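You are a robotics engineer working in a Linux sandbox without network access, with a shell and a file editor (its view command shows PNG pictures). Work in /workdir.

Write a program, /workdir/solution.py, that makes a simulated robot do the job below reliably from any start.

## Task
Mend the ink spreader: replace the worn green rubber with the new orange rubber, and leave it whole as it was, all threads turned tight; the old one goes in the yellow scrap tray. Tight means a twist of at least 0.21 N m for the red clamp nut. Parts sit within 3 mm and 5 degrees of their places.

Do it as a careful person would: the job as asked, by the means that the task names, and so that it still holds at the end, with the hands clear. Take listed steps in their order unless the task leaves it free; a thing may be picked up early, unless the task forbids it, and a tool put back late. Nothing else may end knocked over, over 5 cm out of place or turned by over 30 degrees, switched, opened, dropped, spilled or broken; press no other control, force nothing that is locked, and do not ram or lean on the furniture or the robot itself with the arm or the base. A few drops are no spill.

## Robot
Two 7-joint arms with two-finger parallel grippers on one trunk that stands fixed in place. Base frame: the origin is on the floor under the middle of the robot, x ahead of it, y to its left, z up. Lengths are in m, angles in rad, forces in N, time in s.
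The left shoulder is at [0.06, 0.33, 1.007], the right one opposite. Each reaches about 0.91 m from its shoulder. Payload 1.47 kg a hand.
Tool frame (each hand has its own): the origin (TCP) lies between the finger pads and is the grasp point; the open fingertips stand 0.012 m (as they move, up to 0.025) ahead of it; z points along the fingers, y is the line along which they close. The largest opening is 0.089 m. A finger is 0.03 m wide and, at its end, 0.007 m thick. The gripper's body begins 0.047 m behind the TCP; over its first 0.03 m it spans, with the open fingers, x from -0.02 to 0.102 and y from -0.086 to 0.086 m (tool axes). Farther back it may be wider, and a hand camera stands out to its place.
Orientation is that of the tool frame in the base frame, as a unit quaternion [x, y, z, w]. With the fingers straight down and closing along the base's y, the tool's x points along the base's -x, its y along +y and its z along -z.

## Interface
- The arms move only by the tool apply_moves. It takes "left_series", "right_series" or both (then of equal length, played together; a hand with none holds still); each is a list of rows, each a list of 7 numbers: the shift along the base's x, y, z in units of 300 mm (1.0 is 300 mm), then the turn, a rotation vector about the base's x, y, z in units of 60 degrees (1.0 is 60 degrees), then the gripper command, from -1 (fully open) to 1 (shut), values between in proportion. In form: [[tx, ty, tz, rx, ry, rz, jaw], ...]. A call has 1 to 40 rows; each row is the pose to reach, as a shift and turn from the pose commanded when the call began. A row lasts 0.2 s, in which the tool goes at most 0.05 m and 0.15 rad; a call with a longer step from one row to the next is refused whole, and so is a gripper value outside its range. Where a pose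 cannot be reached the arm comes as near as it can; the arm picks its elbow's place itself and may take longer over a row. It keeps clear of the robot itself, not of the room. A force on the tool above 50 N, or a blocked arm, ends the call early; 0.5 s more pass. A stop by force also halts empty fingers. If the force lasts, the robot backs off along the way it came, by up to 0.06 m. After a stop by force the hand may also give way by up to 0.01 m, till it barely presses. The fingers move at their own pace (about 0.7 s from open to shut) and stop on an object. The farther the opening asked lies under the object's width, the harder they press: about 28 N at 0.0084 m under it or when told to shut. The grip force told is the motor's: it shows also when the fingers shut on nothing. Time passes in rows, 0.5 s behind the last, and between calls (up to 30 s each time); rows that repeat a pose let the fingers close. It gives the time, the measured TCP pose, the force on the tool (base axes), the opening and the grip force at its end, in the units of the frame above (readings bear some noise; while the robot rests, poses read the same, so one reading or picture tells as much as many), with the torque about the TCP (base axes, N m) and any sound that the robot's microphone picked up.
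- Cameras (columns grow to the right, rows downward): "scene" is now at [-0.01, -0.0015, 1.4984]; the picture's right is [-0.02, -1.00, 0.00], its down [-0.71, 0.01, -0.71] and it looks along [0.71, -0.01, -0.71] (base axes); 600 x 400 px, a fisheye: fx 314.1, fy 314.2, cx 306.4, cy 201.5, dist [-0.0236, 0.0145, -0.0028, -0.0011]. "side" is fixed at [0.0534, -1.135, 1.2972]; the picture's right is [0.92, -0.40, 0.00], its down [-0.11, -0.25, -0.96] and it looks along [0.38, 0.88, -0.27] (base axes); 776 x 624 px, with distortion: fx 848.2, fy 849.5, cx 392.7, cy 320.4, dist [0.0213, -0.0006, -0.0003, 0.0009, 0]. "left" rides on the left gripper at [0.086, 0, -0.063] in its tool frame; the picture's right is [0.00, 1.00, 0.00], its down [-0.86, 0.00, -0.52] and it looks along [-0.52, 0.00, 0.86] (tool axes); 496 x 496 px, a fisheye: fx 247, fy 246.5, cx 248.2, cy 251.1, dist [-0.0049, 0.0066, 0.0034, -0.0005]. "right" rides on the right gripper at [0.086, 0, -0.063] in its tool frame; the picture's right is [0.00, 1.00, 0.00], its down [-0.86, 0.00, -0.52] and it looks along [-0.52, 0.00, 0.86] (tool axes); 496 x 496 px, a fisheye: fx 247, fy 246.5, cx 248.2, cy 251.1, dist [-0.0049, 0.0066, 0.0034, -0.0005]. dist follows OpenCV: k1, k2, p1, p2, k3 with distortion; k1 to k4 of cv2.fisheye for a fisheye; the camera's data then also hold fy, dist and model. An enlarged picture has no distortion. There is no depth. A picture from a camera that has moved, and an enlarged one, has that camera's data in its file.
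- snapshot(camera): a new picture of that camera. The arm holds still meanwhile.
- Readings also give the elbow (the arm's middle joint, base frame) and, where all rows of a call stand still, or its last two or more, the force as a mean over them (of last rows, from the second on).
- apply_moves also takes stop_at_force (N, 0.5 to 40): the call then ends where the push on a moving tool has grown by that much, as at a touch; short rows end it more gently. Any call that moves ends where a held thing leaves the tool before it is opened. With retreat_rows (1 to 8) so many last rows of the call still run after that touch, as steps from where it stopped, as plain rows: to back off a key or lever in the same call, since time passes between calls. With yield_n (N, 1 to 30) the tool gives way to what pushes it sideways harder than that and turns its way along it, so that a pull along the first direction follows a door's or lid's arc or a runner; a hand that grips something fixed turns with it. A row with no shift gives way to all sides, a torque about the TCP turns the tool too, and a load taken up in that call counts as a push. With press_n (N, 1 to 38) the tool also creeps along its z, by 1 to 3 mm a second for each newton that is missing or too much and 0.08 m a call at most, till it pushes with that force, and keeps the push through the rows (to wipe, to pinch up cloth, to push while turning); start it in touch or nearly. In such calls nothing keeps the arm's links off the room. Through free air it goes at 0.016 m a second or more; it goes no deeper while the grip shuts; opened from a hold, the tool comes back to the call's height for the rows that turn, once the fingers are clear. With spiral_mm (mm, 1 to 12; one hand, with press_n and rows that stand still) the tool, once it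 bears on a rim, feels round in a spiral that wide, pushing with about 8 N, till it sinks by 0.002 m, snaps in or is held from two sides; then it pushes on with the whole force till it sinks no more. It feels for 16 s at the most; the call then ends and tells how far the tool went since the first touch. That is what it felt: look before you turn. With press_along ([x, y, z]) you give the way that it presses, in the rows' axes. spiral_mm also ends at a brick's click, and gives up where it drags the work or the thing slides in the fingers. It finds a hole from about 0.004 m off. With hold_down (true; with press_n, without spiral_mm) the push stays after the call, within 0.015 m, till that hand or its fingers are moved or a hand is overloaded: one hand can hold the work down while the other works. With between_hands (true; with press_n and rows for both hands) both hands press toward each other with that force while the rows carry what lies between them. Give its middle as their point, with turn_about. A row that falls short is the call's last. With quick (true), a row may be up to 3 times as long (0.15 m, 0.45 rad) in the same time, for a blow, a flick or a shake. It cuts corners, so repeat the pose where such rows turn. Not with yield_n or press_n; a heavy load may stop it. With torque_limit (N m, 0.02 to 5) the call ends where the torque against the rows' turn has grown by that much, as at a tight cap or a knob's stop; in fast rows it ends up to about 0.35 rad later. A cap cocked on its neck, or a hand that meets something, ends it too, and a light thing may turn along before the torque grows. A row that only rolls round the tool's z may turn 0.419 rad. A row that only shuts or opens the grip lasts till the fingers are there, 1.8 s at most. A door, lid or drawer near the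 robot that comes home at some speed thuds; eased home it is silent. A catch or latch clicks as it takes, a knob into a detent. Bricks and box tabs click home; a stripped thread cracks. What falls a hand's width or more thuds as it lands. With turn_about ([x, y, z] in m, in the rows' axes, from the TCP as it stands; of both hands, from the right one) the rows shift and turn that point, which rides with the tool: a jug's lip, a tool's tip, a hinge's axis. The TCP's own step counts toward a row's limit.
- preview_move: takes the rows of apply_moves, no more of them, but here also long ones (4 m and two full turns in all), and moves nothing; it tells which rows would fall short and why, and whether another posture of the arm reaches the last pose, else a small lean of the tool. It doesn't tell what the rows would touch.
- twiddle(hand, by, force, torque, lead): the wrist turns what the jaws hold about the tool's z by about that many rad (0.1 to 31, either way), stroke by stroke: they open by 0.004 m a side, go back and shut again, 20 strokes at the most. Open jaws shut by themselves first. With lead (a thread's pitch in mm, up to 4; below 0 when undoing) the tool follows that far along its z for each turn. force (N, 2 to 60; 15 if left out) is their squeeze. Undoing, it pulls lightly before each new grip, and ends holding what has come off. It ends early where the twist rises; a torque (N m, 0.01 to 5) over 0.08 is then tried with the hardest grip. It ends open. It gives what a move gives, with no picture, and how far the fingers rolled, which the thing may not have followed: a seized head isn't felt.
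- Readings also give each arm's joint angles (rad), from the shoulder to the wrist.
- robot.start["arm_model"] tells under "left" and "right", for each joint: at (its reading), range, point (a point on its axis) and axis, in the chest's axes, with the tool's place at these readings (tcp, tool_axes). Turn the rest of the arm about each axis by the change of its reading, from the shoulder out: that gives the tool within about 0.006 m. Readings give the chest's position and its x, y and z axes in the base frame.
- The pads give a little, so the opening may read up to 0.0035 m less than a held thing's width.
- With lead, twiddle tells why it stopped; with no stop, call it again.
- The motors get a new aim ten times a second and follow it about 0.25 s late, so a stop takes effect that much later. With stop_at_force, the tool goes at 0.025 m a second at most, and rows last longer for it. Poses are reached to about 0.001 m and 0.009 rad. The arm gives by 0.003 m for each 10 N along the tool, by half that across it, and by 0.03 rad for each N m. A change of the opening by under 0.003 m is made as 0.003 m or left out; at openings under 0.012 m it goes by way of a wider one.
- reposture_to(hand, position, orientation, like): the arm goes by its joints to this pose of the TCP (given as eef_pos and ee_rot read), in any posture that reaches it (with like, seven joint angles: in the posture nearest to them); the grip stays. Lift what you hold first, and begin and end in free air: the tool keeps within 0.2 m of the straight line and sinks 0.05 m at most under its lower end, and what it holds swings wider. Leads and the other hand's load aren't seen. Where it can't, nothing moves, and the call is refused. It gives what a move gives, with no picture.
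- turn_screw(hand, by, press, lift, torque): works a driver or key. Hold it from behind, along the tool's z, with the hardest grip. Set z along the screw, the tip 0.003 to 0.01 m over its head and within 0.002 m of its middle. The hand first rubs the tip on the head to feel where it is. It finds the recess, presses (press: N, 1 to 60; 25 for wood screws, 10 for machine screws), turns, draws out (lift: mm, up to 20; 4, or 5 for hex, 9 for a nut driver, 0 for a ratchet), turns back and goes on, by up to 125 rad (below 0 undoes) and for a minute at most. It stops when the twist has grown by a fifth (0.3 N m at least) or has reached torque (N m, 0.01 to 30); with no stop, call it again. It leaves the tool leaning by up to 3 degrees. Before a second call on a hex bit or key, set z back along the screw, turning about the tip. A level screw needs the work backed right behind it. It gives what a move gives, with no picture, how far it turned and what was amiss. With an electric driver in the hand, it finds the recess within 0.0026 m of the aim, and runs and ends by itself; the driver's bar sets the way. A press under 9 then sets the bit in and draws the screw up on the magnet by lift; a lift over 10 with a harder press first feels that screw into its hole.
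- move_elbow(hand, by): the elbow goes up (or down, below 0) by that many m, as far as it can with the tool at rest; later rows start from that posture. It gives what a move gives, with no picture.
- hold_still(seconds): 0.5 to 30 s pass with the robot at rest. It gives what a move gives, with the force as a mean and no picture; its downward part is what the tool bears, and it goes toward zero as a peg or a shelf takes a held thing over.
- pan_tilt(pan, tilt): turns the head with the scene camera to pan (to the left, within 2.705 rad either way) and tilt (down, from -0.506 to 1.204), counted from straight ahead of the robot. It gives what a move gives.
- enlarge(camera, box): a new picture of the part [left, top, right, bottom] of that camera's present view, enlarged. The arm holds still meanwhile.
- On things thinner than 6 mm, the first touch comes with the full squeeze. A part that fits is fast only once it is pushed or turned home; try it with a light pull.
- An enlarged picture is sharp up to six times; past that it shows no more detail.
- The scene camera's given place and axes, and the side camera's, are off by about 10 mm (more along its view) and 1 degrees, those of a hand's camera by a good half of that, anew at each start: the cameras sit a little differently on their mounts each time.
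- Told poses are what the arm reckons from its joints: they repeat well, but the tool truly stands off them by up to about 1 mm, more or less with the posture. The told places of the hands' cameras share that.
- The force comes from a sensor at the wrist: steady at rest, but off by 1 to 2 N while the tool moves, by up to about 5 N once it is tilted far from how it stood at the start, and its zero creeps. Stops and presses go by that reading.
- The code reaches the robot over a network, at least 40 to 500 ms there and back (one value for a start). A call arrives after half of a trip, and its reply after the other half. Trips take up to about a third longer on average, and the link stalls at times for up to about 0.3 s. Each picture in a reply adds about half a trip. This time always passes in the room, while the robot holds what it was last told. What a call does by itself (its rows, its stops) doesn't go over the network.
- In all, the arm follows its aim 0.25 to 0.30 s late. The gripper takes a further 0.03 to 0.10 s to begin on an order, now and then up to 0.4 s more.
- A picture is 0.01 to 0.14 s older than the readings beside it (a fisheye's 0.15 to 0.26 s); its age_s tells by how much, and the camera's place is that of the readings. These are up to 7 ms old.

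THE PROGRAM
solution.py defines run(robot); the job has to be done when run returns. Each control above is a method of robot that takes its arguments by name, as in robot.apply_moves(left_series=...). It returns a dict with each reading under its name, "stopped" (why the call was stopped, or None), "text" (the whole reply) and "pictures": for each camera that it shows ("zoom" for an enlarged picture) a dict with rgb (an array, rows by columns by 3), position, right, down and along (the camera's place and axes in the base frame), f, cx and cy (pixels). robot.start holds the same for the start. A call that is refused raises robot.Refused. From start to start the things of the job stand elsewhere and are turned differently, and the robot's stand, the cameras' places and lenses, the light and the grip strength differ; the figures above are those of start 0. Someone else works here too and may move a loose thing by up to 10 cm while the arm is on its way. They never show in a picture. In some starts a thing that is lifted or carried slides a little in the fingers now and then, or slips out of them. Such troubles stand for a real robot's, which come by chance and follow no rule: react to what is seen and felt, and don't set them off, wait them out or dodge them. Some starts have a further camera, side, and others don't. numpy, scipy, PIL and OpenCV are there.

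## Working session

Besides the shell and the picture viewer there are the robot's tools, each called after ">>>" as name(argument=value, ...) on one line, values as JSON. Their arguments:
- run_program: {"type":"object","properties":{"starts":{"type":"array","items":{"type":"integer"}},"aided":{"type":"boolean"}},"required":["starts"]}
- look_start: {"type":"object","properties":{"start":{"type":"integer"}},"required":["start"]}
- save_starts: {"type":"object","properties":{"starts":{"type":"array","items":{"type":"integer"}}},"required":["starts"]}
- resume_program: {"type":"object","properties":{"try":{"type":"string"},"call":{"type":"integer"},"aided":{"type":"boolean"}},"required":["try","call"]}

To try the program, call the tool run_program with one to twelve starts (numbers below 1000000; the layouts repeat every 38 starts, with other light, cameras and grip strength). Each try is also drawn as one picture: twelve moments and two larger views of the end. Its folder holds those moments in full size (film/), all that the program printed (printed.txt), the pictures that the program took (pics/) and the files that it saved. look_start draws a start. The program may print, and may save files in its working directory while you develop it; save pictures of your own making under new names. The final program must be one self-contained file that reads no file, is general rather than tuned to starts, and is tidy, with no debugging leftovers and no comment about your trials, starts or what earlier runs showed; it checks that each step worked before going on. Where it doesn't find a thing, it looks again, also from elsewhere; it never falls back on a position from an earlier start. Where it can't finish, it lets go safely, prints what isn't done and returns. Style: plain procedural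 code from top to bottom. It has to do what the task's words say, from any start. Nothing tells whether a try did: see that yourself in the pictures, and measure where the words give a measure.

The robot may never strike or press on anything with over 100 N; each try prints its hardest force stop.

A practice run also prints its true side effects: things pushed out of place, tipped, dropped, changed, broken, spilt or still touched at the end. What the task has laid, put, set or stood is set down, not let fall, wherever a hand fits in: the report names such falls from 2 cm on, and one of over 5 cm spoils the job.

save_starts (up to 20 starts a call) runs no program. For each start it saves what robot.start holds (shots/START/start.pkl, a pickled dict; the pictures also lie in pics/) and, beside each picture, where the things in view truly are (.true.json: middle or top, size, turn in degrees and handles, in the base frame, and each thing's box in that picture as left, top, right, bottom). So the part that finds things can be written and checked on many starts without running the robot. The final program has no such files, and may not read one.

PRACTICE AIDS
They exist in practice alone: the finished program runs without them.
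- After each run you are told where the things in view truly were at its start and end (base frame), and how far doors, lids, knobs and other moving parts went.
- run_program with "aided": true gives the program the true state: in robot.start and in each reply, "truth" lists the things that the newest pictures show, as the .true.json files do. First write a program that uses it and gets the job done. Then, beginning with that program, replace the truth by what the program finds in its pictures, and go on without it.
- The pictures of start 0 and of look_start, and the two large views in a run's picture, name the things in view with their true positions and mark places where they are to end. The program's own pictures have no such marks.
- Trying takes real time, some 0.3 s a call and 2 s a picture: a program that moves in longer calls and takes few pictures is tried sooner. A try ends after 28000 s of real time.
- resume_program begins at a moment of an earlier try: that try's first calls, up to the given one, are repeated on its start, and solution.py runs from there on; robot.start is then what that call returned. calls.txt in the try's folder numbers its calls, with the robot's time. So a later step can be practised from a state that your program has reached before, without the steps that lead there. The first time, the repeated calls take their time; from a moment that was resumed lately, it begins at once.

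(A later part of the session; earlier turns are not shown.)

>>> run_program(starts=[800,801,802,803,804,805,806,807,808,809,810,811], aided=true)

```text
start 800: the program ran to its end; ended at 705 s after 478 calls; force stops 0; side effects: none; picture: runs/026_start800/film.png
truly, at the start (base frame, m): spreader holder middle [0.612, 0.074, 0.868], turned -97.0 degrees; new orange rubber middle [0.594, 0.377, 0.87], turned -108.0 degrees; clamp bar middle [0.576, 0.078, 0.871], turned -97.0 degrees; red clamp nut middle [0.585, 0.15, 0.881], turned -97.0 degrees; red clamp nut middle [0.567, 0.007, 0.881], turned -97.0 degrees; worn green rubber middle [0.567, 0.08, 0.862], turned -97.0 degrees; scrap top [0.602, -0.2, 0.854], turned -90.0 degrees; rubber stock board middle [0.594, 0.377, 0.858], turned -108.0 degrees; yellow scrap tray middle [0.602, -0.2, 0.862], turned -90.0 degrees
truly, at the end (base frame, m): spreader holder middle [0.611, 0.074, 0.868], turned -96.0 degrees; new orange rubber middle [0.566, 0.079, 0.862], turned -96.0 degrees; clamp bar middle [0.575, 0.077, 0.871], turned -96.0 degrees; red clamp nut middle [0.587, 0.167, 0.884], turned 152.0 degrees; red clamp nut middle [0.628, -0.012, 0.856], turned -83.0 degrees; worn green rubber middle [0.6, -0.202, 0.858], turned -91.0 degrees; scrap top [0.602, -0.2, 0.854], turned -90.0 degrees; rubber stock board middle [0.594, 0.377, 0.858], turned -108.0 degrees; first near wing screw middle [0.438, -0.546, 0.875], turned to 0.0 degrees (shut 0.0, open 180.0); first near register stop middle [0.442, -0.546, 0.843], slid to 0.0 (shut -0.04, open 0.04); yellow scrap tray middle [0.602, -0.2, 0.862], turned -90.0 degrees; front panel of the first station middle [0.677,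 -0.532, 0.85], its own corners [[0.638, -0.375, 0.85], [0.634, -0.675, 0.85], [0.74, -0.699, 0.85], [0.752, -0.381, 0.85]], 100% lying open
truly, parts that move: first near wing screw turns from 0 (shut) to 180 (open) degrees: 0 at the start, 0 to 0 on the way, 0 at the end; first near register stop slides from -40 (shut) to 40 (open) mm: 0 at the start, 0 to 0 on the way, 0 at the end
Trouble: the left nut slipped from the fingers.
Trouble: the left nut slipped from the fingers.
Trouble: the left nut slipped from the fingers.
Trouble: the left nut does not sit in the middle of the fingers.
Trouble: the left nut does not sit in the middle of the fingers.
Trouble: the left nut does not sit in the middle of the fingers.
Trouble: the left nut does not sit in the middle of the fingers.
Trouble: the left nut does not sit in the middle of the fingers.
Trouble: the left nut does not sit in the middle of the fingers.
Not done: put the left nut on; put the right nut on; tighten the nuts; slide the spreader back; see that the spreader is whole.

start 801: the program ran to its end; ended at 853 s after 420 calls; force stops 0; side effects: none; picture: runs/026_start801/film.png
truly, at the start (base frame, m): spreader holder middle [0.689, 0.04, 0.868], turned -121.0 degrees; new orange rubber middle [0.603, 0.332, 0.87], turned -85.0 degrees; clamp bar middle [0.658, 0.058, 0.871], turned -121.0 degrees; red clamp nut middle [0.695, 0.12, 0.881], turned -121.0 degrees; red clamp nut middle [0.621, -0.004, 0.881], turned -121.0 degrees; worn green rubber middle [0.65, 0.063, 0.862], turned -121.0 degrees; scrap top [0.602, -0.25, 0.854], turned -90.0 degrees; yellow scrap tray middle [0.602, -0.25, 0.862], turned -90.0 degrees; rubber stock board middle [0.603, 0.332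, 0.858], turned -85.0 degrees
truly, at the end (base frame, m): spreader holder middle [0.633, 0.06, 0.868], turned -90.0 degrees; new orange rubber middle [0.588, 0.06, 0.862], turned -90.0 degrees; clamp bar middle [0.606, 0.056, 0.88], turned -89.0 degrees; red clamp nut middle [0.66, 0.145, 0.856], turned 165.0 degrees; red clamp nut middle [0.659, -0.025, 0.856], turned -66.0 degrees; worn green rubber middle [0.6, -0.251, 0.858], turned -90.0 degrees; scrap top [0.602, -0.25, 0.854], turned -90.0 degrees; rubber stock board middle [0.603, 0.332, 0.858], turned -85.0 degrees; yellow scrap tray middle [0.602, -0.25, 0.862], turned -90.0 degrees; first near wing screw middle [0.438, -0.596, 0.875], turned to 0.0 degrees (shut 0.0, open 180.0); first near register stop middle [0.442, -0.596, 0.843], slid to 0.0 (shut -0.04, open 0.04); front panel of the first station middle [0.677, -0.582, 0.85], its own corners [[0.638, -0.425, 0.85], [0.634, -0.725, 0.85], [0.74, -0.749, 0.85], [0.752, -0.431, 0.85]], 100% lying open
truly, parts that move: first near wing screw turns from 0 (shut) to 180 (open) degrees: 0 at the start, 0 to 0 on the way, 0 at the end; first near register stop slides from -40 (shut) to 40 (open) mm: 0 at the start, 0 to 0 on the way, 0 at the end
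Trouble: the clamp bar slipped from the fingers.
Trouble: the clamp bar cannot be measured.
Trouble: the clamp bar cannot be measured.
Trouble: the clamp bar cannot be measured.
Trouble: the clamp bar cannot be measured.
Trouble: the clamp bar cannot be measured.
Trouble: the clamp bar cannot be measured.
Trouble: the clamp bar cannot be measured.
Not done: put the clamp bar on; put the left nut on; put the right nut on; tighten the nuts; slide the spreader back; see that the spreader is whole.

start 802: the program ran to its end; ended at 810 s after 573 calls; force stops 0; side effects: none; picture: runs/026_start802/film.png
truly, at the start (base frame, m): spreader holder middle [0.588, -0.109, 0.868], turned -100.0 degrees; new orange rubber middle [0.562, 0.191, 0.87], turned -94.0 degrees; clamp bar middle [0.552, -0.102, 0.871], turned -100.0 degrees; red clamp nut middle [0.564, -0.031, 0.881], turned -100.0 degrees; red clamp nut middle [0.54, -0.173, 0.881], turned -100.0 degrees; worn green rubber middle [0.543, -0.101, 0.862], turned -100.0 degrees; scrap top [0.547, -0.393, 0.854], turned -94.0 degrees; rubber stock board middle [0.562, 0.191, 0.858], turned -94.0 degrees; yellow scrap tray middle [0.547, -0.393, 0.862], turned -94.0 degrees
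truly, at the end (base frame, m): spreader holder middle [0.629, -0.117, 0.868], turned -100.0 degrees; new orange rubber middle [0.547, -0.148, 0.854], turned -100.0 degrees; clamp bar middle [0.645, -0.119, 0.876], turned -97.0 degrees; red clamp nut middle [0.638, -0.032, 0.856], turned 162.0 degrees; red clamp nut middle [0.608, -0.201, 0.856], turned -76.0 degrees; worn green rubber middle [0.549, -0.406, 0.858], turned -96.0 degrees; scrap top [0.551, -0.401, 0.854], turned -95.0 degrees; yellow scrap tray middle [0.551, -0.401, 0.862], turned -95.0 degrees; rubber stock board middle [0.562, 0.191, 0.858], turned -94.0 degrees; small squeegee middle [0.737, 0.52, 0.884], turned -90.0 degrees; first near wing screw middle [0.388, -0.746, 0.875], turned to 0.0 degrees (shut 0.0, open 180.0); first near register stop middle [0.392, -0.746, 0.843], slid to 0.0 (shut -0.04, open 0.04); front panel of the first station middle [0.627, -0.732, 0.85], its own corners [[0.588, -0.575, 0.85], [0.584, -0.875, 0.85], [0.69, -0.899, 0.85], [0.702, -0.581, 0.85]], 100% lying open
truly, parts that move: first near register stop slides from -40 (shut) to 40 (open) mm: 0 at the start, 0 to 0 on the way, 0 at the end; first near wing screw turns from 0 (shut) to 180 (open) degrees: 0 at the start, 0 to 0 on the way, 0 at the end
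Trouble: the clamp bar slipped from the fingers.
Trouble: the worn rubber slipped from the fingers.
Trouble: the new rubber slipped from the fingers.
Trouble: the new rubber cannot be gripped.
Trouble: the new rubber cannot be gripped.
Trouble: the new rubber cannot be gripped.
Trouble: the new rubber cannot be gripped.
Trouble: the new rubber cannot be gripped.
Trouble: the new rubber cannot be gripped.
Trouble: the new rubber cannot be gripped.
Not done: put the new rubber on; put the clamp bar on; put the left nut on; put the right nut on; tighten the nuts; slide the spreader back; see that the spreader is whole.

start 803: the program ran to its end; ended at 1551 s after 490 calls; force stops 0; side effects: none; picture: runs/026_start803/film.png
truly, at the start (base frame, m): spreader holder middle [0.554, -0.066, 0.868], turned -103.0 degrees; new orange rubber middle [0.552, 0.229, 0.87], turned -90.0 degrees; clamp bar middle [0.519, -0.057, 0.871], turned -103.0 degrees; red clamp nut middle [0.536, 0.013, 0.881], turned -103.0 degrees; red clamp nut middle [0.502, -0.127, 0.881], turned -103.0 degrees; worn green rubber middle [0.51, -0.055, 0.862], turned -103.0 degrees; scrap top [0.557, -0.347, 0.854], turned -85.0 degrees; yellow scrap tray middle [0.557, -0.347, 0.862], turned -85.0 degrees; rubber stock board middle [0.552, 0.229, 0.858], turned -90.0 degrees
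truly, at the end (base frame, m): spreader holder middle [0.54, -0.062, 0.868], turned -101.0 degrees; new orange rubber middle [0.518, -0.093, 0.887], turned -101.0 degrees; clamp bar middle [0.562, -0.065, 0.876], turned -100.0 degrees; red clamp nut middle [0.596, 0.01, 0.856], turned 157.0 degrees; red clamp nut middle [0.557, -0.154, 0.856], turned -80.0 degrees; worn green rubber middle [0.558, -0.35, 0.858], turned -85.0 degrees; scrap top [0.558, -0.347, 0.854], turned -85.0 degrees; yellow scrap tray middle [0.558, -0.347, 0.862], turned -85.0 degrees; rubber stock board middle [0.552, 0.229, 0.858], turned -90.0 degrees; first near wing screw middle [0.388, -0.696, 0.875], turned to 0.0 degrees (shut 0.0, open 180.0); first near register stop middle [0.392, -0.696, 0.843], slid to 0.0 (shut -0.04, open 0.04); small squeegee middle [0.737, 0.57, 0.884], turned -90.0 degrees; front panel of the first station middle [0.627, -0.682, 0.85], its own corners [[0.588, -0.525, 0.85], [0.584, -0.825, 0.85], [0.69, -0.849, 0.85], [0.702, -0.531, 0.85]], 100% lying open
truly, parts that move: first near register stop slides from -40 (shut) to 40 (open) mm: 0 at the start, 0 to 0 on the way, 0 at the end; first near wing screw turns from 0 (shut) to 180 (open) degrees: 0 at the start, 0 to 0 on the way, 0 at the end
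Trouble: the worn rubber slipped from the fingers.
Trouble: the worn rubber slipped from the fingers.
Trouble: the new rubber slipped from the fingers.
Trouble: the new rubber cannot be measured.
Trouble: the new rubber cannot be measured.
Trouble: the new rubber is not to be seen.
Trouble: the new rubber is not to be seen.
Trouble: the new rubber is not to be seen.
Trouble: the new rubber is not to be seen.
Trouble: the new rubber is not to be seen.
Not done: put the new rubber on; put the clamp bar on; put the left nut on; put the right nut on; tighten the nuts; slide the spreader back; see that the spreader is whole.

start 804: the program ran to its end; ended at 1126 s after 582 calls; force stops 0; side effects: none; picture: runs/026_start804/film.png
truly, at the start (base frame, m): spreader holder middle [0.57, -0.005, 0.868], turned -87.0 degrees; new orange rubber middle [0.542, 0.271, 0.87], turned -88.0 degrees; clamp bar middle [0.533, -0.007, 0.871], turned -87.0 degrees; red clamp nut middle [0.529, 0.065, 0.881], turned -87.0 degrees; red clamp nut middle [0.538, -0.079, 0.881], turned -87.0 degrees; worn green rubber middle [0.524, -0.007, 0.862], turned -87.0 degrees; scrap top [0.57, -0.3, 0.854], turned -107.0 degrees; rubber stock board middle [0.542, 0.271, 0.858], turned -88.0 degrees; yellow scrap tray middle [0.57, -0.3, 0.862], turned -107.0 degrees
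truly, at the end (base frame, m): spreader holder middle [0.569, -0.009, 0.868], turned -86.0 degrees; new orange rubber middle [0.523, -0.011, 0.862], turned -86.0 degrees; clamp bar middle [0.533, -0.011, 0.871], turned -86.0 degrees; red clamp nut middle [0.528, 0.061, 0.881], turned 142.0 degrees; red clamp nut middle [0.537, -0.083, 0.881], turned -85.0 degrees; worn green rubber middle [0.569, -0.305, 0.858], turned -107.0 degrees; scrap top [0.575, -0.301, 0.854], turned -108.0 degrees; rubber stock board middle [0.542, 0.271, 0.858], turned -88.0 degrees; yellow scrap tray middle [0.575, -0.301, 0.862], turned -108.0 degrees; first near wing screw middle [0.388, -0.646, 0.875], turned to 0.0 degrees (shut 0.0, open 180.0); first near register stop middle [0.392, -0.646, 0.843], slid to 0.0 (shut -0.04, open 0.04); front panel of the first station middle [0.627, -0.632, 0.85], its own corners [[0.588, -0.475, 0.85], [0.584, -0.775, 0.85], [0.69, -0.799, 0.85], [0.702, -0.481, 0.85]], 100% lying open; small squeegee middle [0.737, 0.62, 0.884], turned -90.0 degrees
truly, parts that move: first near wing screw turns from 0 (shut) to 180 (open) degrees: 0 at the start, 0 to 0 on the way, 0 at the end; first near register stop slides from -40 (shut) to 40 (open) mm: 0 at the start, 0 to 0 on the way, 0 at the end
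Trouble: the clamp bar slipped from the fingers.
Trouble: the worn rubber slipped from the fingers.
The left nut resists with 0.38 N m.
The right nut resists with 0.35 N m.
The left nut resists with 0.37 N m.
The spreader is mended.

start 805: the program ran to its end; ended at 1018 s after 517 calls; force stops 0; side effects: none; picture: runs/026_start805/film.png
truly, at the start (base frame, m): spreader holder middle [0.632, -0.099, 0.868], turned -62.0 degrees; new orange rubber middle [0.565, 0.192, 0.87], turned -78.0 degrees; clamp bar middle [0.6, -0.116, 0.871], turned -62.0 degrees; red clamp nut middle [0.566, -0.053, 0.881], turned -62.0 degrees; red clamp nut middle [0.634, -0.18, 0.881], turned -62.0 degrees; worn green rubber middle [0.592, -0.12, 0.862], turned -62.0 degrees; scrap top [0.54, -0.395, 0.854], turned -92.0 degrees; rubber stock board middle [0.565, 0.192, 0.858], turned -78.0 degrees; yellow scrap tray middle [0.54, -0.395, 0.862], turned -92.0 degrees
truly, at the end (base frame, m): spreader holder middle [0.651, -0.086, 0.868], turned -64.0 degrees; new orange rubber middle [0.59, -0.152, 0.854], turned -58.0 degrees; clamp bar middle [0.673, -0.077, 0.876], turned -68.0 degrees; red clamp nut middle [0.613, -0.013, 0.856], turned -118.0 degrees; red clamp nut middle [0.693, -0.164, 0.856], turned 12.0 degrees; worn green rubber middle [0.546, -0.4, 0.858], turned -92.0 degrees; scrap top [0.547, -0.395, 0.854], turned -91.0 degrees; yellow scrap tray middle [0.547, -0.395, 0.862], turned -91.0 degrees; rubber stock board middle [0.566, 0.191, 0.858], turned -78.0 degrees; small squeegee middle [0.737, 0.52, 0.884], turned -90.0 degrees; first near wing screw middle [0.388, -0.746, 0.875], turned to 0.0 degrees (shut 0.0,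 open 180.0); first near register stop middle [0.392, -0.746, 0.843], slid to 0.0 (shut -0.04, open 0.04); front panel of the first station middle [0.627, -0.732, 0.85], its own corners [[0.588, -0.575, 0.85], [0.584, -0.875, 0.85], [0.69, -0.899, 0.85], [0.702, -0.581, 0.85]], 100% lying open
truly, parts that move: first near wing screw turns from 0 (shut) to 180 (open) degrees: 0 at the start, 0 to 0 on the way, 0 at the end; first near register stop slides from -40 (shut) to 40 (open) mm: 0 at the start, 0 to 0 on the way, 0 at the end
Trouble: the worn rubber slipped from the fingers.
Trouble: the worn rubber slipped from the fingers.
Trouble: the new rubber slipped from the fingers.
Trouble: the new rubber does not sit in the fingers as it should.
Trouble: the new rubber does not sit in the fingers as it should.
Trouble: the new rubber does not sit in the fingers as it should.
Trouble: the new rubber slipped from the fingers.
Trouble: the new rubber lay out of reach.
Trouble: the new rubber lay out of reach.
Trouble: the studs cannot be measured.
Not done: put the new rubber on; put the clamp bar on; put the left nut on; put the right nut on; tighten the nuts; slide the spreader back; see that the spreader is whole.

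start 806: the program ran to its end; ended at 895 s after 519 calls; force stops 0; side effects: none; picture: runs/026_start806/film.png
truly, at the start (base frame, m): spreader holder middle [0.699, -0.09, 0.868], turned -95.0 degrees; new orange rubber middle [0.667, 0.183, 0.87], turned -81.0 degrees; clamp bar middle [0.663, -0.086, 0.871], turned -95.0 degrees; red clamp nut middle [0.669, -0.015, 0.881], turned -95.0 degrees; red clamp nut middle [0.656, -0.158, 0.881], turned -95.0 degrees; worn green rubber middle [0.654, -0.086, 0.862], turned -95.0 degrees; scrap top [0.662, -0.391, 0.854], turned -93.0 degrees; rubber stock board middle [0.667, 0.183, 0.858], turned -81.0 degrees
truly, at the end (base frame, m): spreader holder middle [0.617, -0.083, 0.868], turned -89.0 degrees; new orange rubber middle [0.572, -0.085, 0.862], turned -88.0 degrees; clamp bar middle [0.581, -0.085, 0.871], turned -88.0 degrees; red clamp nut middle [0.62, 0.105, 0.858], turned -38.0 degrees; red clamp nut middle [0.643, -0.17, 0.856], turned -45.0 degrees; worn green rubber middle [0.661, -0.393, 0.858], turned -92.0 degrees; scrap top [0.662, -0.391, 0.854], turned -93.0 degrees; yellow scrap tray middle [0.662, -0.391, 0.862], turned -93.0 degrees; rubber stock board middle [0.668, 0.182, 0.858], turned -81.0 degrees; first near wing screw middle [0.488, -0.746, 0.875], turned to 0.0 degrees (shut 0.0, open 180.0); first near register stop middle [0.493, -0.746, 0.843], slid to 0.0 (shut -0.04, open 0.04)
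truly, parts that move: first near register stop slides from -40 (shut) to 40 (open) mm: 0 at the start, 0 to 0 on the way, 0 at the end; first near wing screw turns from 0 (shut) to 180 (open) degrees: 0 at the start, 0 to 0 on the way, 0 at the end
Trouble: the left nut slipped from the fingers.
Trouble: the left nut is not between the fingers.
Trouble: the left nut does not sit in the middle of the fingers.
Trouble: the left nut is not between the fingers.
Trouble: the left nut slipped from the fingers.
Trouble: the left nut is not between the fingers.
Trouble: the left nut slipped from the fingers.
Trouble: the left nut does not sit in the middle of the fingers.
Not done: put the left nut on; put the right nut on; tighten the nuts; slide the spreader back; see that the spreader is whole.

start 807: the program ran to its end; ended at 1004 s after 607 calls; force stops 0; side effects: none; picture: runs/026_start807/film.png
truly, at the start (base frame, m): spreader holder middle [0.625, -0.025, 0.868], turned -81.0 degrees; new orange rubber middle [0.591, 0.28, 0.87], turned -86.0 degrees; clamp bar middle [0.589, -0.031, 0.871], turned -81.0 degrees; red clamp nut middle [0.578, 0.04, 0.881], turned -81.0 degrees; red clamp nut middle [0.601, -0.102, 0.881], turned -81.0 degrees; worn green rubber middle [0.58, -0.033, 0.862], turned -81.0 degrees; scrap top [0.602, -0.3, 0.854], turned -90.0 degrees; yellow scrap tray middle [0.602, -0.3, 0.862], turned -90.0 degrees; rubber stock board middle [0.591, 0.28, 0.858], turned -86.0 degrees
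truly, at the end (base frame, m): spreader holder middle [0.623, -0.027, 0.868], turned -82.0 degrees; new orange rubber middle [0.578, -0.032, 0.862], turned -82.0 degrees; clamp bar middle [0.587, -0.032, 0.871], turned -82.0 degrees; red clamp nut middle [0.577, 0.039, 0.881], turned 142.0 degrees; red clamp nut middle [0.596, -0.103, 0.881], turned -78.0 degrees; worn green rubber middle [0.602, -0.305, 0.858], turned -91.0 degrees; scrap top [0.602, -0.3, 0.854], turned -90.0 degrees; rubber stock board middle [0.591, 0.28, 0.858], turned -86.0 degrees; yellow scrap tray middle [0.602, -0.3, 0.862], turned -90.0 degrees; first near wing screw middle [0.438, -0.646, 0.875], turned to 0.0 degrees (shut 0.0, open 180.0); first near register stop middle [0.442, -0.646, 0.843], slid to 0.0 (shut -0.04, open 0.04); front panel of the first station middle [0.677, -0.632, 0.85], its own corners [[0.638, -0.475, 0.85], [0.634, -0.775, 0.85], [0.74, -0.799, 0.85], [0.752, -0.481, 0.85]], 100% lying open
truly, parts that move: first near wing screw turns from 0 (shut) to 180 (open) degrees: 0 at the start, 0 to 0 on the way, 0 at the end; first near register stop slides from -40 (shut) to 40 (open) mm: 0 at the start, 0 to 0 on the way, 0 at the end
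Trouble: the worn rubber slipped from the fingers.
Trouble: the worn rubber slipped from the fingers.
Trouble: the clamp bar slipped from the fingers.
Trouble: the clamp bar slipped from the fingers.
The left nut resists with 0.38 N m.
The right nut resists with 0.47 N m.
The left nut resists with 0.36 N m.
The spreader is mended.

start 808: the program ran to its end; ended at 993 s after 632 calls; force stops 0; side effects: none; picture: runs/026_start808/film.png
truly, at the start (base frame, m): spreader holder middle [0.663, 0.036, 0.868], turned -82.0 degrees; new orange rubber middle [0.673, 0.334, 0.87], turned -103.0 degrees; clamp bar middle [0.627, 0.031, 0.871], turned -82.0 degrees; red clamp nut middle [0.617, 0.103, 0.881], turned -82.0 degrees; red clamp nut middle [0.637, -0.04, 0.881], turned -82.0 degrees; worn green rubber middle [0.618, 0.03, 0.862], turned -82.0 degrees; scrap top [0.663, -0.247, 0.854], turned -96.0 degrees; yellow scrap tray middle [0.663, -0.247, 0.862], turned -96.0 degrees
truly, at the end (base frame, m): spreader holder middle [0.662, 0.037, 0.868], turned -83.0 degrees; new orange rubber middle [0.617, 0.031, 0.862], turned -83.0 degrees; clamp bar middle [0.626, 0.032, 0.871], turned -83.0 degrees; red clamp nut middle [0.617, 0.104, 0.881], turned 115.0 degrees; red clamp nut middle [0.634, -0.039, 0.881], turned -87.0 degrees; worn green rubber middle [0.662, -0.251, 0.858], turned -97.0 degrees; scrap top [0.665, -0.247, 0.854], turned -96.0 degrees; first near wing screw middle [0.488, -0.596, 0.875], turned to 0.0 degrees (shut 0.0, open 180.0); rubber stock board middle [0.673, 0.334, 0.858], turned -103.0 degrees; first near register stop middle [0.492, -0.596, 0.843], slid to 0.0 (shut -0.04, open 0.04); yellow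 scrap tray middle [0.665, -0.247, 0.862], turned -96.0 degrees; front panel of the first station middle [0.727, -0.582, 0.85], its own corners [[0.688, -0.425, 0.85], [0.684, -0.725, 0.85], [0.79, -0.749, 0.85], [0.802, -0.431, 0.85]], 100% lying open
truly, parts that move: first near wing screw turns from 0 (shut) to 180 (open) degrees: 0 at the start, 0 to 0 on the way, 0 at the end; first near register stop slides from -40 (shut) to 40 (open) mm: 0 at the start, 0 to 0 on the way, 0 at the end
Trouble: the worn rubber slipped from the fingers.
Trouble: the clamp bar slipped from the fingers.
Trouble: the clamp bar slipped from the fingers.
Trouble: the left nut slipped from the fingers.
The left nut resists with 0.42 N m.
The right nut resists with 0.34 N m.
The left nut resists with 0.46 N m.
The spreader is mended.

start 809: the program ran to its end; ended at 1238 s after 565 calls; force stops 0; side effects: none; picture: runs/026_start809/film.png
truly, at the start (base frame, m): spreader holder middle [0.668, -0.072, 0.868], turned -86.0 degrees; new orange rubber middle [0.608, 0.238, 0.87], turned -89.0 degrees; clamp bar middle [0.632, -0.075, 0.871], turned -86.0 degrees; red clamp nut middle [0.627, -0.003, 0.881], turned -86.0 degrees; red clamp nut middle [0.636, -0.147, 0.881], turned -86.0 degrees; worn green rubber middle [0.622, -0.075, 0.862], turned -86.0 degrees; scrap top [0.591, -0.345, 0.854], turned -89.0 degrees; yellow scrap tray middle [0.591, -0.345, 0.862], turned -89.0 degrees; rubber stock board middle [0.608, 0.238, 0.858], turned -89.0 degrees
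truly, at the end (base frame, m): spreader holder middle [0.626, -0.073, 0.868], turned -88.0 degrees; new orange rubber middle [0.581, -0.075, 0.862], turned -88.0 degrees; clamp bar middle [0.602, -0.074, 0.88], turned -88.0 degrees; red clamp nut middle [0.648, 0.009, 0.856], turned -55.0 degrees; red clamp nut middle [0.652, -0.162, 0.856], turned -43.0 degrees; worn green rubber middle [0.59, -0.347, 0.858], turned -90.0 degrees; scrap top [0.591, -0.345, 0.854], turned -89.0 degrees; yellow scrap tray middle [0.591, -0.345, 0.862], turned -89.0 degrees; rubber stock board middle [0.608, 0.238, 0.858], turned -89.0 degrees; first near wing screw middle [0.438, -0.696, 0.875], turned to 0.0 degrees (shut 0.0, open 180.0); first near register stop middle [0.442, -0.696, 0.843], slid to 0.0 (shut -0.04, open 0.04); small squeegee middle [0.787, 0.57, 0.884], turned -90.0 degrees; front panel of the first station middle [0.677, -0.682, 0.85], its own corners [[0.638, -0.525, 0.85], [0.634, -0.825, 0.85], [0.74, -0.849, 0.85], [0.752, -0.531, 0.85]], 100% lying open
truly, parts that move: first near wing screw turns from 0 (shut) to 180 (open) degrees: 0 at the start, 0 to 0 on the way, 0 at the end; first near register stop slides from -40 (shut) to 40 (open) mm: 0 at the start, 0 to 0 on the way, 0 at the end
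Trouble: the left nut slipped from the fingers.
Trouble: the new rubber slipped from the fingers.
Trouble: the clamp bar slipped from the fingers.
Trouble: the clamp bar cannot be measured.
Trouble: the clamp bar cannot be measured.
Trouble: the clamp bar cannot be measured.
Trouble: the clamp bar cannot be measured.
Trouble: the clamp bar cannot be gripped.
Trouble: the clamp bar cannot be measured.
Trouble: the clamp bar cannot be measured.
Not done: put the clamp bar on; put the left nut on; put the right nut on; tighten the nuts; slide the spreader back; see that the spreader is whole.

start 810: the program ran to its end; ended at 825 s after 537 calls; force stops 0; side effects: none; picture: runs/026_start810/film.png
truly, at the start (base frame, m): spreader holder middle [0.618, -0.017, 0.868], turned -108.0 degrees; new orange rubber middle [0.584, 0.286, 0.87], turned -95.0 degrees; clamp bar middle [0.583, -0.006, 0.871], turned -108.0 degrees; red clamp nut middle [0.605, 0.062, 0.881], turned -108.0 degrees; red clamp nut middle [0.561, -0.075, 0.881], turned -108.0 degrees; worn green rubber middle [0.574, -0.003, 0.862], turned -108.0 degrees; scrap top [0.602, -0.3, 0.854], turned -90.0 degrees; yellow scrap tray middle [0.602, -0.3, 0.862], turned -90.0 degrees; rubber stock board middle [0.584, 0.286, 0.858], turned -95.0 degrees
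truly, at the end (base frame, m): spreader holder middle [0.612, -0.019, 0.868], turned -111.0 degrees; new orange rubber middle [0.57, -0.004, 0.862], turned -111.0 degrees; clamp bar middle [0.578, -0.007, 0.871], turned -111.0 degrees; red clamp nut middle [0.603, 0.061, 0.881], turned 84.0 degrees; red clamp nut middle [0.552, -0.074, 0.881], turned -134.0 degrees; worn green rubber middle [0.6, -0.301, 0.858], turned -90.0 degrees; scrap top [0.602, -0.3, 0.854], turned -90.0 degrees; rubber stock board middle [0.584, 0.286, 0.858], turned -95.0 degrees; yellow scrap tray middle [0.602, -0.3, 0.862], turned -90.0 degrees; first near wing screw middle [0.438, -0.646, 0.875], turned to 0.0 degrees (shut 0.0, open 180.0); first near register stop middle [0.442, -0.646, 0.843], slid to 0.0 (shut -0.04, open 0.04); front panel of the first station middle [0.677, -0.632, 0.85], its own corners [[0.638, -0.475, 0.85], [0.634, -0.775, 0.85], [0.74, -0.799, 0.85], [0.752, -0.481, 0.85]], 100% lying open
truly, parts that move: first near wing screw turns from 0 (shut) to 180 (open) degrees: 0 at the start, 0 to 0 on the way, 0 at the end; first near register stop slides from -40 (shut) to 40 (open) mm: 0 at the start, 0 to 0 on the way, 0 at the end
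Trouble: the new rubber slipped from the fingers.
The left nut resists with 0.42 N m.
The right nut resists with 0.39 N m.
The left nut resists with 0.34 N m.
The spreader is mended.

start 811: the program ran to its end; ended at 789 s after 533 calls; force stops 0; side effects: none; picture: runs/026_start811/film.png
truly, at the start (base frame, m): spreader holder middle [0.513, 0.055, 0.868], turned -90.0 degrees; new orange rubber middle [0.543, 0.325, 0.87], turned -92.0 degrees; clamp bar middle [0.477, 0.055, 0.871], turned -90.0 degrees; red clamp nut middle [0.477, 0.127, 0.881], turned -90.0 degrees; red clamp nut middle [0.477, -0.017, 0.881], turned -90.0 degrees; worn green rubber middle [0.468, 0.055, 0.862], turned -90.0 degrees; scrap top [0.544, -0.245, 0.854], turned -97.0 degrees; yellow scrap tray middle [0.544, -0.245, 0.862], turned -97.0 degrees; rubber stock board middle [0.543, 0.325, 0.858], turned -92.0 degrees
truly, at the end (base frame, m): spreader holder middle [0.512, 0.056, 0.868], turned -89.0 degrees; new orange rubber middle [0.466, 0.056, 0.862], turned -89.0 degrees; clamp bar middle [0.475, 0.056, 0.871], turned -89.0 degrees; red clamp nut middle [0.451, 0.119, 0.875], turned 157.0 degrees; red clamp nut middle [0.538, -0.03, 0.856], turned -66.0 degrees; worn green rubber middle [0.543, -0.246, 0.858], turned -98.0 degrees; scrap top [0.544, -0.245, 0.854], turned -97.0 degrees; rubber stock board middle [0.543, 0.325, 0.858], turned -92.0 degrees; yellow scrap tray middle [0.544, -0.245, 0.862], turned -97.0 degrees; first near wing screw middle [0.388, -0.596, 0.875], turned to 0.0 degrees (shut 0.0, open 180.0); first near register stop middle [0.393, -0.596, 0.843], slid to 0.0 (shut -0.04, open 0.04); front panel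 of the first station middle [0.627, -0.582, 0.85], its own corners [[0.588, -0.424, 0.85], [0.584, -0.725, 0.85], [0.69, -0.749, 0.85], [0.702, -0.43, 0.85]], 100% lying open
truly, parts that move: first near wing screw turns from 0 (shut) to 180 (open) degrees: 0 at the start, 0 to 0 on the way, 0 at the end; first near register stop slides from -40 (shut) to 40 (open) mm: 0 at the start, 0 to 0 on the way, 0 at the end
Trouble: the left nut slipped from the fingers.
Trouble: the left nut does not sit in the middle of the fingers.
Trouble: the left nut does not sit in the middle of the fingers.
Trouble: the left nut does not sit in the middle of the fingers.
Trouble: the left nut does not sit in the middle of the fingers.
Trouble: the left nut does not sit in the middle of the fingers.
Trouble: the left nut does not sit in the middle of the fingers.
Trouble: the left nut does not sit in the middle of the fingers.
Not done: put the left nut on; put the right nut on; tighten the nuts; slide the spreader back; see that the spreader is whole.
```

```bash
cd /workdir && cat > after.sh <<'EOF'
#!/bin/bash
# after.sh run nthdrop lines : notes after the nth forced drop
awk -v k=$2 '/## FUZZ/{c++} c>=k' runs/$1/log.txt | grep -E '^##|truth:|!! ' | sed -E 's/ (t=[0-9.]+) (p=\[[^]]*\]) (yaw=[-0-9.]+) pit.*(w=[0-9.]+).*!!/ \2 \3 \4 !!/; s/: the force on the tool changed.*//; s/apply //' | cut -c1-170 | head -${3:-40}
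EOF
chmod +x after.sh; ./after.sh 026_start800 1 60; echo ======; ./after.sh 026_start811 1 30;  echo ======; ./after.sh 026_start806 1 70
```

```text
## FUZZ drop the left nut 0.8555
## PRINT Trouble: the left nut slipped from the fingers.
      truth: holder [0.613, 0.075, 0.868] -96/0; bar [0.577, 0.079, 0.871] -96/0; nut [0.638, 0.156, 0.856] 150/0; nut [0.569, 0.008, 0.882] -15/0; old [0.568, 0.08, 0.86
## holder [ 0.5775  0.077  -0.1047] 0.8318 [ 0.5772  0.0788 -0.1073] [0.8889 0.75   1.     1.     0.4167 0.375 ]
## nut [  1.5258   3.2183 -32.1713]
134 lower_to_touch<take_nut_off l p=[0.6454, 0.1564, 0.8781] yaw=83.5 w=0.0295 !! stopped in row 17 (left hand)
## touch -0.0001
## STEP take the right nut off 136 227.6000
      truth: nut [0.645, 0.158, 0.856] 150/0
## holder [ 0.5772  0.0803 -0.1047] 0.7777 [ 0.5766  0.0794 -0.1027] [0.9306 0.625  1.     1.     0.9167 0.4167]
## nut [-0.2508  0.8098 -0.4398]
## pull 0.1000
182 lower_to_touch<take_nut_off r p=[0.628, -0.0109, 0.8781] yaw=-95.9 w=0.0313 !! stopped in row 17 (right hand)
## touch -0.0000
## STEP take the clamp bar off 184 322.2000
      truth: bar [0.576, 0.079, 0.871] -96/0; nut [0.628, -0.012, 0.856] -83/0; old [0.567, 0.08, 0.862] -96/0
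## holder [ 0.5766  0.0794 -0.0698] 0.8676 [ 0.576   0.0796 -0.0969] [1.     0.7639 1.     1.     0.7917 0.75  ]
## see the clamp bar 0.8338 [ 0.5757  0.0794 -0.0962  0.8746 -0.0001] [1.     0.7778 1.     1.     0.8333 0.625 ]
## grip [ 2.208   0.0653  3.3102  0.9859 -7.3314] [0.8056 0.7778    nan 1.        nan 0.6667]
      truth: bar [0.576, 0.079, 0.899] -96/0
## grip [ 1.8275 -0.0999  3.533   1.5963 -0.9388] [0.8056 0.7083    nan 0.8889    nan 0.9167]
      truth: bar [0.636, 0.073, 0.9] -96/0
## grip [ 1.8887  0.1877  0.5717  1.0837 -2.55  ] [0.8056 0.7083    nan 0.8889    nan 1.    ]
204 lower_to_touch<set_strip_down<take_bar_off r p=[0.6289, 0.006, 0.8982] yaw=-95.5 w=0.0259 !! stopped in row 11 (right hand)
## touch -0.0006
## STEP put the worn rubber in the scrap tray 206 350.0000
      truth: bar [0.636, 0.073, 0.876] -96/0
## tray [ 0.604 -0.2   -0.   ] 0.7662
## tray [ 0.6   -0.202 -0.   ] 0.8230
## see the worn rubber 0.7382 [ 0.576   0.0793 -0.0924  0.8668 -0.0002] [0.9028 0.9861 1.     0.9722 0.5    0.75  ]
      truth: old [0.568, 0.08, 0.863] -96/1
## grip [ 1.4861  0.3186  5.0293  0.4151 -8.0273] [0.6389 0.75      nan 1.        nan 0.5417]
      truth: old [0.567, 0.08, 0.899] -96/1
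## grip [ 1.2231  0.0269  6.4592  0.4617 -3.2047] [0.6389 0.7222    nan 1.        nan 0.9583]
      truth: old [0.601, -0.202, 0.9] -91/1
## grip [ 0.0468 -0.0223  0.6716 -0.6209 -3.8083] [0.5833 0.7222    nan 1.        nan 0.875 ]
228 lower_to_touch<set_strip_down<scrap_old_rubber r p=[0.6002, -0.2701, 0.8782] yaw=-90.3 w=0.0464 !! stopped in row 17 (right hand)
## touch -0.0002
      truth: old [0.6, -0.202, 0.858] -91/0
## see the worn rubber 0.8255 [ 0.6092 -0.2014 -0.0035  0.8626  0.0004] [0.8472 1.     1.     1.     1.     1.    ]
## tray [ 0.6   -0.202 -0.   ] 0.5860
## in tray [0.0246 0.1107 0.    ] [ 0.6092 -0.2014 -0.0035  0.8626  0.0004]
## STEP put the new rubber on 235 388.8000
## stock [ 0.6025  0.3745 -0.3054  0.875   0.    ] 0.6676
## holder [ 0.576   0.0781 -0.1047] 0.8664 [ 0.5762  0.0787 -0.0984] [1.    1.    1.    1.    0.125 0.25 ]
## see the new rubber 0.8844 [ 0.6031  0.3735 -0.3087  0.8743  0.0002] [1. 1. 1. 1. 1. 1.]
## grip [0.4739 0.0017 3.5391 0.2089 1.9637] [0.7222 0.6806 0.9444    nan 1.        nan]
      truth: new [0.594, 0.377, 0.9] -108/0
## grip [ 0.071  -0.1177  2.798   0.4865  0.0761] [0.7361 0.6528 0.8889    nan 1.        nan]
      truth: new [0.626, 0.075, 0.9] -96/0
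## stud [-0.1 -0.7  0. ] 0.6531
      truth: new [0.621, 0.025, 0.9] -96/0
## stud [-0.1 -0.9  0. ] 0.7501
## studs apart 0.1442
      truth: new [0.566, 0.08, 0.9] -96/0
## grip [ 0.4006 -0.0675  1.1974  0.0282 -2.23  ] [0.7361 0.6528 1.        nan 0.9583    nan]
## push 0.0000 0.0283
## push 0.0000 0.0245
## push 0.0000 0.0316
## seat at 0.8827
======
## FUZZ drop the left nut 0.9667
## PRINT Trouble: the left nut slipped from the fingers.
      truth: nut [0.451, 0.12, 0.877] 142/33
## holder [0.4742 0.0544 0.    ] 0.8591 [0.4747 0.0556 0.007 ] [0.9306 0.8889 1.     1.     0.6667 0.6667]
## nut [ 6.1169 -2.6309 20.0348]
327 take_hold<grip_nut<pick_up_nut l p=[0.4489, 0.1186, 0.9107] yaw=90.2 w=0.0448 !! stopped in row 7 (left hand)
328 take_hold<grip_nut<pick_up_nut l p=[0.4492, 0.1186, 0.9107] yaw=90.2 w=0.0448 !! stopped in row 3 (left hand)
333 take_hold<grip_nut<pick_up_nut l p=[0.4485, 0.1189, 0.899] yaw=-180.0 w=0.0448 !! stopped in row 7 (left hand)
      truth: nut [0.475, 0.161, 0.899] 63/32
## stud [-0.4 -0.6  0. ] 0.7252
## nut in hand [  0.2   -3.9  -15.42] 0.1245
## PRINT Trouble: the left nut does not sit in the middle of the fingers.
341 lower_to_touch<let_go l p=[0.4479, 0.1183, 0.9004] yaw=179.9 w=0.0296 !! stopped in row 10 (left hand)
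## touch 0.0014
      truth: nut [0.451, 0.119, 0.877] 153/32
## holder [0.4747 0.0556 0.    ] 0.8656 [0.4745 0.0557 0.0077] [0.9306 0.875  1.     1.     0.875  0.6667]
## nut [-0.5153 -0.573  -0.7604]
354 take_hold<grip_nut<pick_up_nut l p=[0.448, 0.118, 0.9111] yaw=90.4 w=0.0448 !! stopped in row 6 (left hand)
355 take_hold<grip_nut<pick_up_nut l p=[0.4483, 0.118, 0.911] yaw=90.4 w=0.0448 !! stopped in row 2 (left hand)
360 take_hold<grip_nut<pick_up_nut l p=[0.4474, 0.118, 0.899] yaw=-180.0 w=0.0448 !! stopped in row 7 (left hand)
      truth: bar [0.475, 0.055, 0.871] -89/0; nut [0.474, 0.16, 0.9] 64/30
## stud [ 0.3 -0.3  0. ] 0.7473
## nut in hand [ -0.9   -4.8  -15.42] 0.1622
## PRINT Trouble: the left nut does not sit in the middle of the fingers.
368 lower_to_touch<let_go l p=[0.4476, 0.1182, 0.9004] yaw=-179.8 w=0.0296 !! stopped in row 10 (left hand)
## touch 0.0014
      truth: nut [0.451, 0.119, 0.876] 155/28
## holder [0.4745 0.0557 0.    ] 0.8569 [0.475  0.0559 0.0083] [0.9722 0.8611 1.     1.     0.6667 0.7083]
## nut [0.2353 0.4172 0.418 ]
381 take_hold<grip_nut<pick_up_nut l p=[0.4479, 0.1186, 0.9108] yaw=90.6 w=0.0448 !! stopped in row 6 (left hand)
======
## FUZZ drop the left nut 0.1719
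## PRINT Trouble: the left nut slipped from the fingers.
      truth: holder [0.617, -0.084, 0.868] -88/0; new [0.572, -0.086, 0.862] -88/0; bar [0.581, -0.086, 0.871] -88/0; nut [0.634, 0.002, 0.856] 41/180
## holder [ 0.5811 -0.0835  0.0349] 0.8755 [ 0.5812 -0.0841  0.0407] [1.     0.6389 1.     1.     0.625  0.625 ]
## nut [ 0.9405 -0.3695  0.7909]
      truth: nut [0.577, 0.022, 0.901] 41/180
## stud [-0.1  0.1  0. ] 0.6536
## nut in hand [ -0.2    0.5  -14.42] 0.5199
## nut on -0.0029 [ 0.3 -0.2 -0.8]
## PRINT Trouble: the left nut is not between the fingers.
      truth: nut [0.578, -0.014, 0.881] 40/180
## holder [ 0.5812 -0.0841  0.0349] 0.7864 [ 0.5812 -0.084   0.0403] [0.9028 0.6667 1.     1.     0.2917 0.7083]
## nut [-0.0234  0.0147 -8.3417]
## pull 0.0000
      truth: nut [0.576, 0.021, 0.902] 39/179
## stud [0.2 0.5 0. ] 0.6430
## nut in hand [ -0.3    4.9  -14.42] 0.5299
## PRINT Trouble: the left nut does not sit in the middle of the fingers.
## FUZZ drop the left nut 0.2884
      truth: nut [0.578, 0.012, 0.881] 36/180
## holder [ 0.5812 -0.0855  0.0698] 0.7499 [ 0.5813 -0.0838  0.041 ] [0.9444 0.5833 0.8333 1.     0.7917 0.625 ]
## nut [1.1944 0.3492 1.0925]
      truth: nut [0.578, 0.022, 0.901] 35/180
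## stud [-0.1  0.3  0. ] 0.6315
## nut in hand [ -0.6    0.   -14.42] 0.4927
403 set_nut_on<put_nut_on l p=[0.5794, -0.0117, 0.914] yaw=92.4 w=0.0312 !! stopped in row 4 (left hand)
404 set_nut_on<put_nut_on l p=[0.5793, -0.0117, 0.9138] yaw=92.4 w=0.0312 !! stopped in row 3 (left hand)
## nut on 0.0038 [-0.3 -0.4 -0.6]
## stud [0.  0.1 0. ] 0.6400
## nut in hand [ -0.3    0.4  -14.42] 0.4984
## nut on -0.0024 [ 0.6 -2.1 -0.6]
## PRINT Trouble: the left nut is not between the fingers.
      truth: new [0.572, -0.085, 0.862] -88/0; bar [0.581, -0.085, 0.871] -88/0; nut [0.579, -0.013, 0.881] 33/180
## holder [ 0.5813 -0.0823  0.0349] 0.7758 [ 0.5815 -0.0834  0.0378] [0.9167 0.6389 1.     1.     0.4167 0.625 ]
## nut [ 0.4973  0.4292 -8.0728]
## pull 0.5000
## FUZZ drop the left nut 0.4793
## PRINT Trouble: the left nut slipped from the fingers.
      truth: nut [0.577, 0.01, 0.881] 25/180
## holder [ 0.5815 -0.0819  0.0349] 0.7496 [ 0.5813 -0.0834  0.0371] [0.9444 0.5417 0.6667 1.     0.5    0.75  ]
## nut [-1.5976  5.8074  1.1895]
      truth: nut [0.577, 0.022, 0.901] 25/180
## stud [0.2 0.3 0. ] 0.6455
## nut in hand [ -0.2    0.8  -14.42] 0.4975
## nut on -0.0037 [ 1.  -0.3 -0.9]
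## PRINT Trouble: the left nut is not between the fingers.
      truth: holder [0.617, -0.083, 0.868] -88/0; nut [0.579, -0.012, 0.881] 12/180
## holder [ 0.5813 -0.0834  0.0349] 0.7825 [ 0.5811 -0.0833  0.0384] [0.9167 0.7083 1.     1.     0.2917 0.6667]
## nut [ 0.1743  0.5004 -8.6137]
## pull 0.5000
      truth: holder [0.617, -0.083, 0.868] -89/0; nut [0.577, 0.022, 0.902] 13/180
## stud [0.7 0.6 0. ] 0.6438
## nut in hand [ -0.1    1.5  -14.42] 0.5267
## FUZZ drop the left nut 0.7360
## PRINT Trouble: the left nut slipped from the fingers.
      truth: nut [0.62, 0.105, 0.858] -40/13
## holder [ 0.5811 -0.0833  0.0349] 0.8765 [ 0.5815 -0.0833  0.0353] [1.     0.5972 1.     1.     0.5833 0.6667]
## nut [  1.1425   2.5041 -22.8452]
499 take_hold<grip_nut<pick_up_nut l p=[0.6189, 0.106, 0.8809] yaw=91.9 w=0.0451 !! stopped in row 7 (left hand)
500 take_hold<grip_nut<pick_up_nut l p=[0.6186, 0.1061, 0.881] yaw=91.8 w=0.0451 !! stopped in row 1 (left hand)
505 take_hold<grip_nut<pick_up_nut l p=[0.6188, 0.106, 0.8809] yaw=-178.2 w=0.0451 !! stopped in row 7 (left hand)
      truth: nut [0.578, 0.022, 0.898] -128/13; board [0.668, 0.182, 0.858] -81/0
## stud [0.2 0.4 0. ] 0.6522
## nut in hand [  0.1   -3.5  -14.42] 0.2776
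## PRINT Trouble: the left nut does not sit in the middle of the fingers.
514 lower_to_touch<let_go l p=[0.6189, 0.1064, 0.8826] yaw=-178.1 w=0.0319 !! stopped in row 16 (left hand)
515 lower_to_touch<let_go l p=[0.6189, 0.1064, 0.8826] yaw=-178.1 w=0.0319 !! stopped in row 3 (left hand)
## touch 0.0052
## PRINT Not done: put the left nut on; put the right nut on; tighten the nuts; slide the spreader back; see that the spreader is whole.
## real 1482.4697
```

```bash
cd /workdir && cat lv.py S.py mont.py; ls runs/026_start800/pics | head -5; ls runs/026_start800
```

```text
import pickle, glob, os, numpy as np, cv2
from PIL import Image, ImageDraw
def load(run):
    vs = pickle.load(open(f'runs/{run}/views.pkl','rb'))
    fs = sorted([f for f in glob.glob(f'runs/{run}/pics/*.png') if not os.path.basename(f).startswith('000_')], key=lambda f:int(os.path.basename(f).split('_')[0]))
    fs = fs[len(fs)-len(vs):] if len(fs) > len(vs) else fs
    assert len(fs)==len(vs), (len(fs), len(vs))
    for v,f in zip(vs,fs):
        v['file']=f; 
        if run.startswith('009') and v.get('dist') is not None: pass
        v['rgb']=np.asarray(Image.open(f).convert('RGB'),np.float32)
    return vs
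def tp(v,name,off=0.0):
    t=[t for t in (v.get('truth') or []) if t['name']==name]
    if not t: return None
    t=t[0]; y=np.radians(t['yaw']+90)
    return np.array([t['centre'][0]+off*np.cos(y),t['centre'][1]+off*np.sin(y),y]), t['centre'][2]
def sheet(ims,cols,out):
    h=max(i.shape[0] for i in ims); w=max(i.shape[1] for i in ims)
    rows=(len(ims)+cols-1)//cols; W=np.zeros((rows*h,min(cols,len(ims))*w,3),np.uint8)
    for k,i in enumerate(ims): W[k//cols*h:k//cols*h+i.shape[0],k%cols*w:k%cols*w+i.shape[1]]=np.clip(i,0,255)
    Image.fromarray(W).save(out)
# load the sources as a module, with note printing
import numpy as np
QUIET=[False]
def note(*a):
    if not QUIET[0]: print('##',*[np.array2string(x,precision=4,suppress_small=True) if isinstance(x,np.ndarray) else (f'{x:.4f}' if isinstance(x,float) else str(x)) for x in a])
for _f in 'a_base a_edges b_prep c_strips d_nuts e_main'.split():
    exec(compile(open(f'/workdir/src/{_f}.py').read(),f'src/{_f}.py','exec'))
import sys
from PIL import Image, ImageDraw
def mont(out, files, cols=3, size=None):
    ims=[Image.open(f).convert('RGB') for f in files]
    w=size or max(i.width for i in ims); h=size or max(i.height for i in ims)
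    rows=(len(ims)+cols-1)//cols
    W=Image.new('RGB',(w*min(cols,len(ims)),h*rows))
    for k,(i,f) in enumerate(zip(ims,files)):
        if size:
            s=min(w/i.width,h/i.height); i=i.resize((int(i.width*s),int(i.height*s)),Image.LANCZOS)
        ImageDraw.Draw(i).text((3,3),f.split('/')[-1],fill=(255,255,0))
        W.paste(i,((k%cols)*w,(k//cols)*h))
    W.save(out)
if __name__=='__main__':
    cols=int(sys.argv[2]); size=int(sys.argv[3]) or None
    mont(sys.argv[1],sys.argv[4:],cols,size)
000_left.json
000_left.png
000_right.json
000_right.png
000_scene.json
calls.txt
film
film.png
log.txt
pics
printed.txt
solution.py
state00.pkl
state01.pkl
state02.pkl
state03.pkl
state04.pkl
state05.pkl
state06.pkl
state07.pkl
state08.pkl
state09.pkl
state10.pkl
state11.pkl
state12.pkl
views.pkl
```

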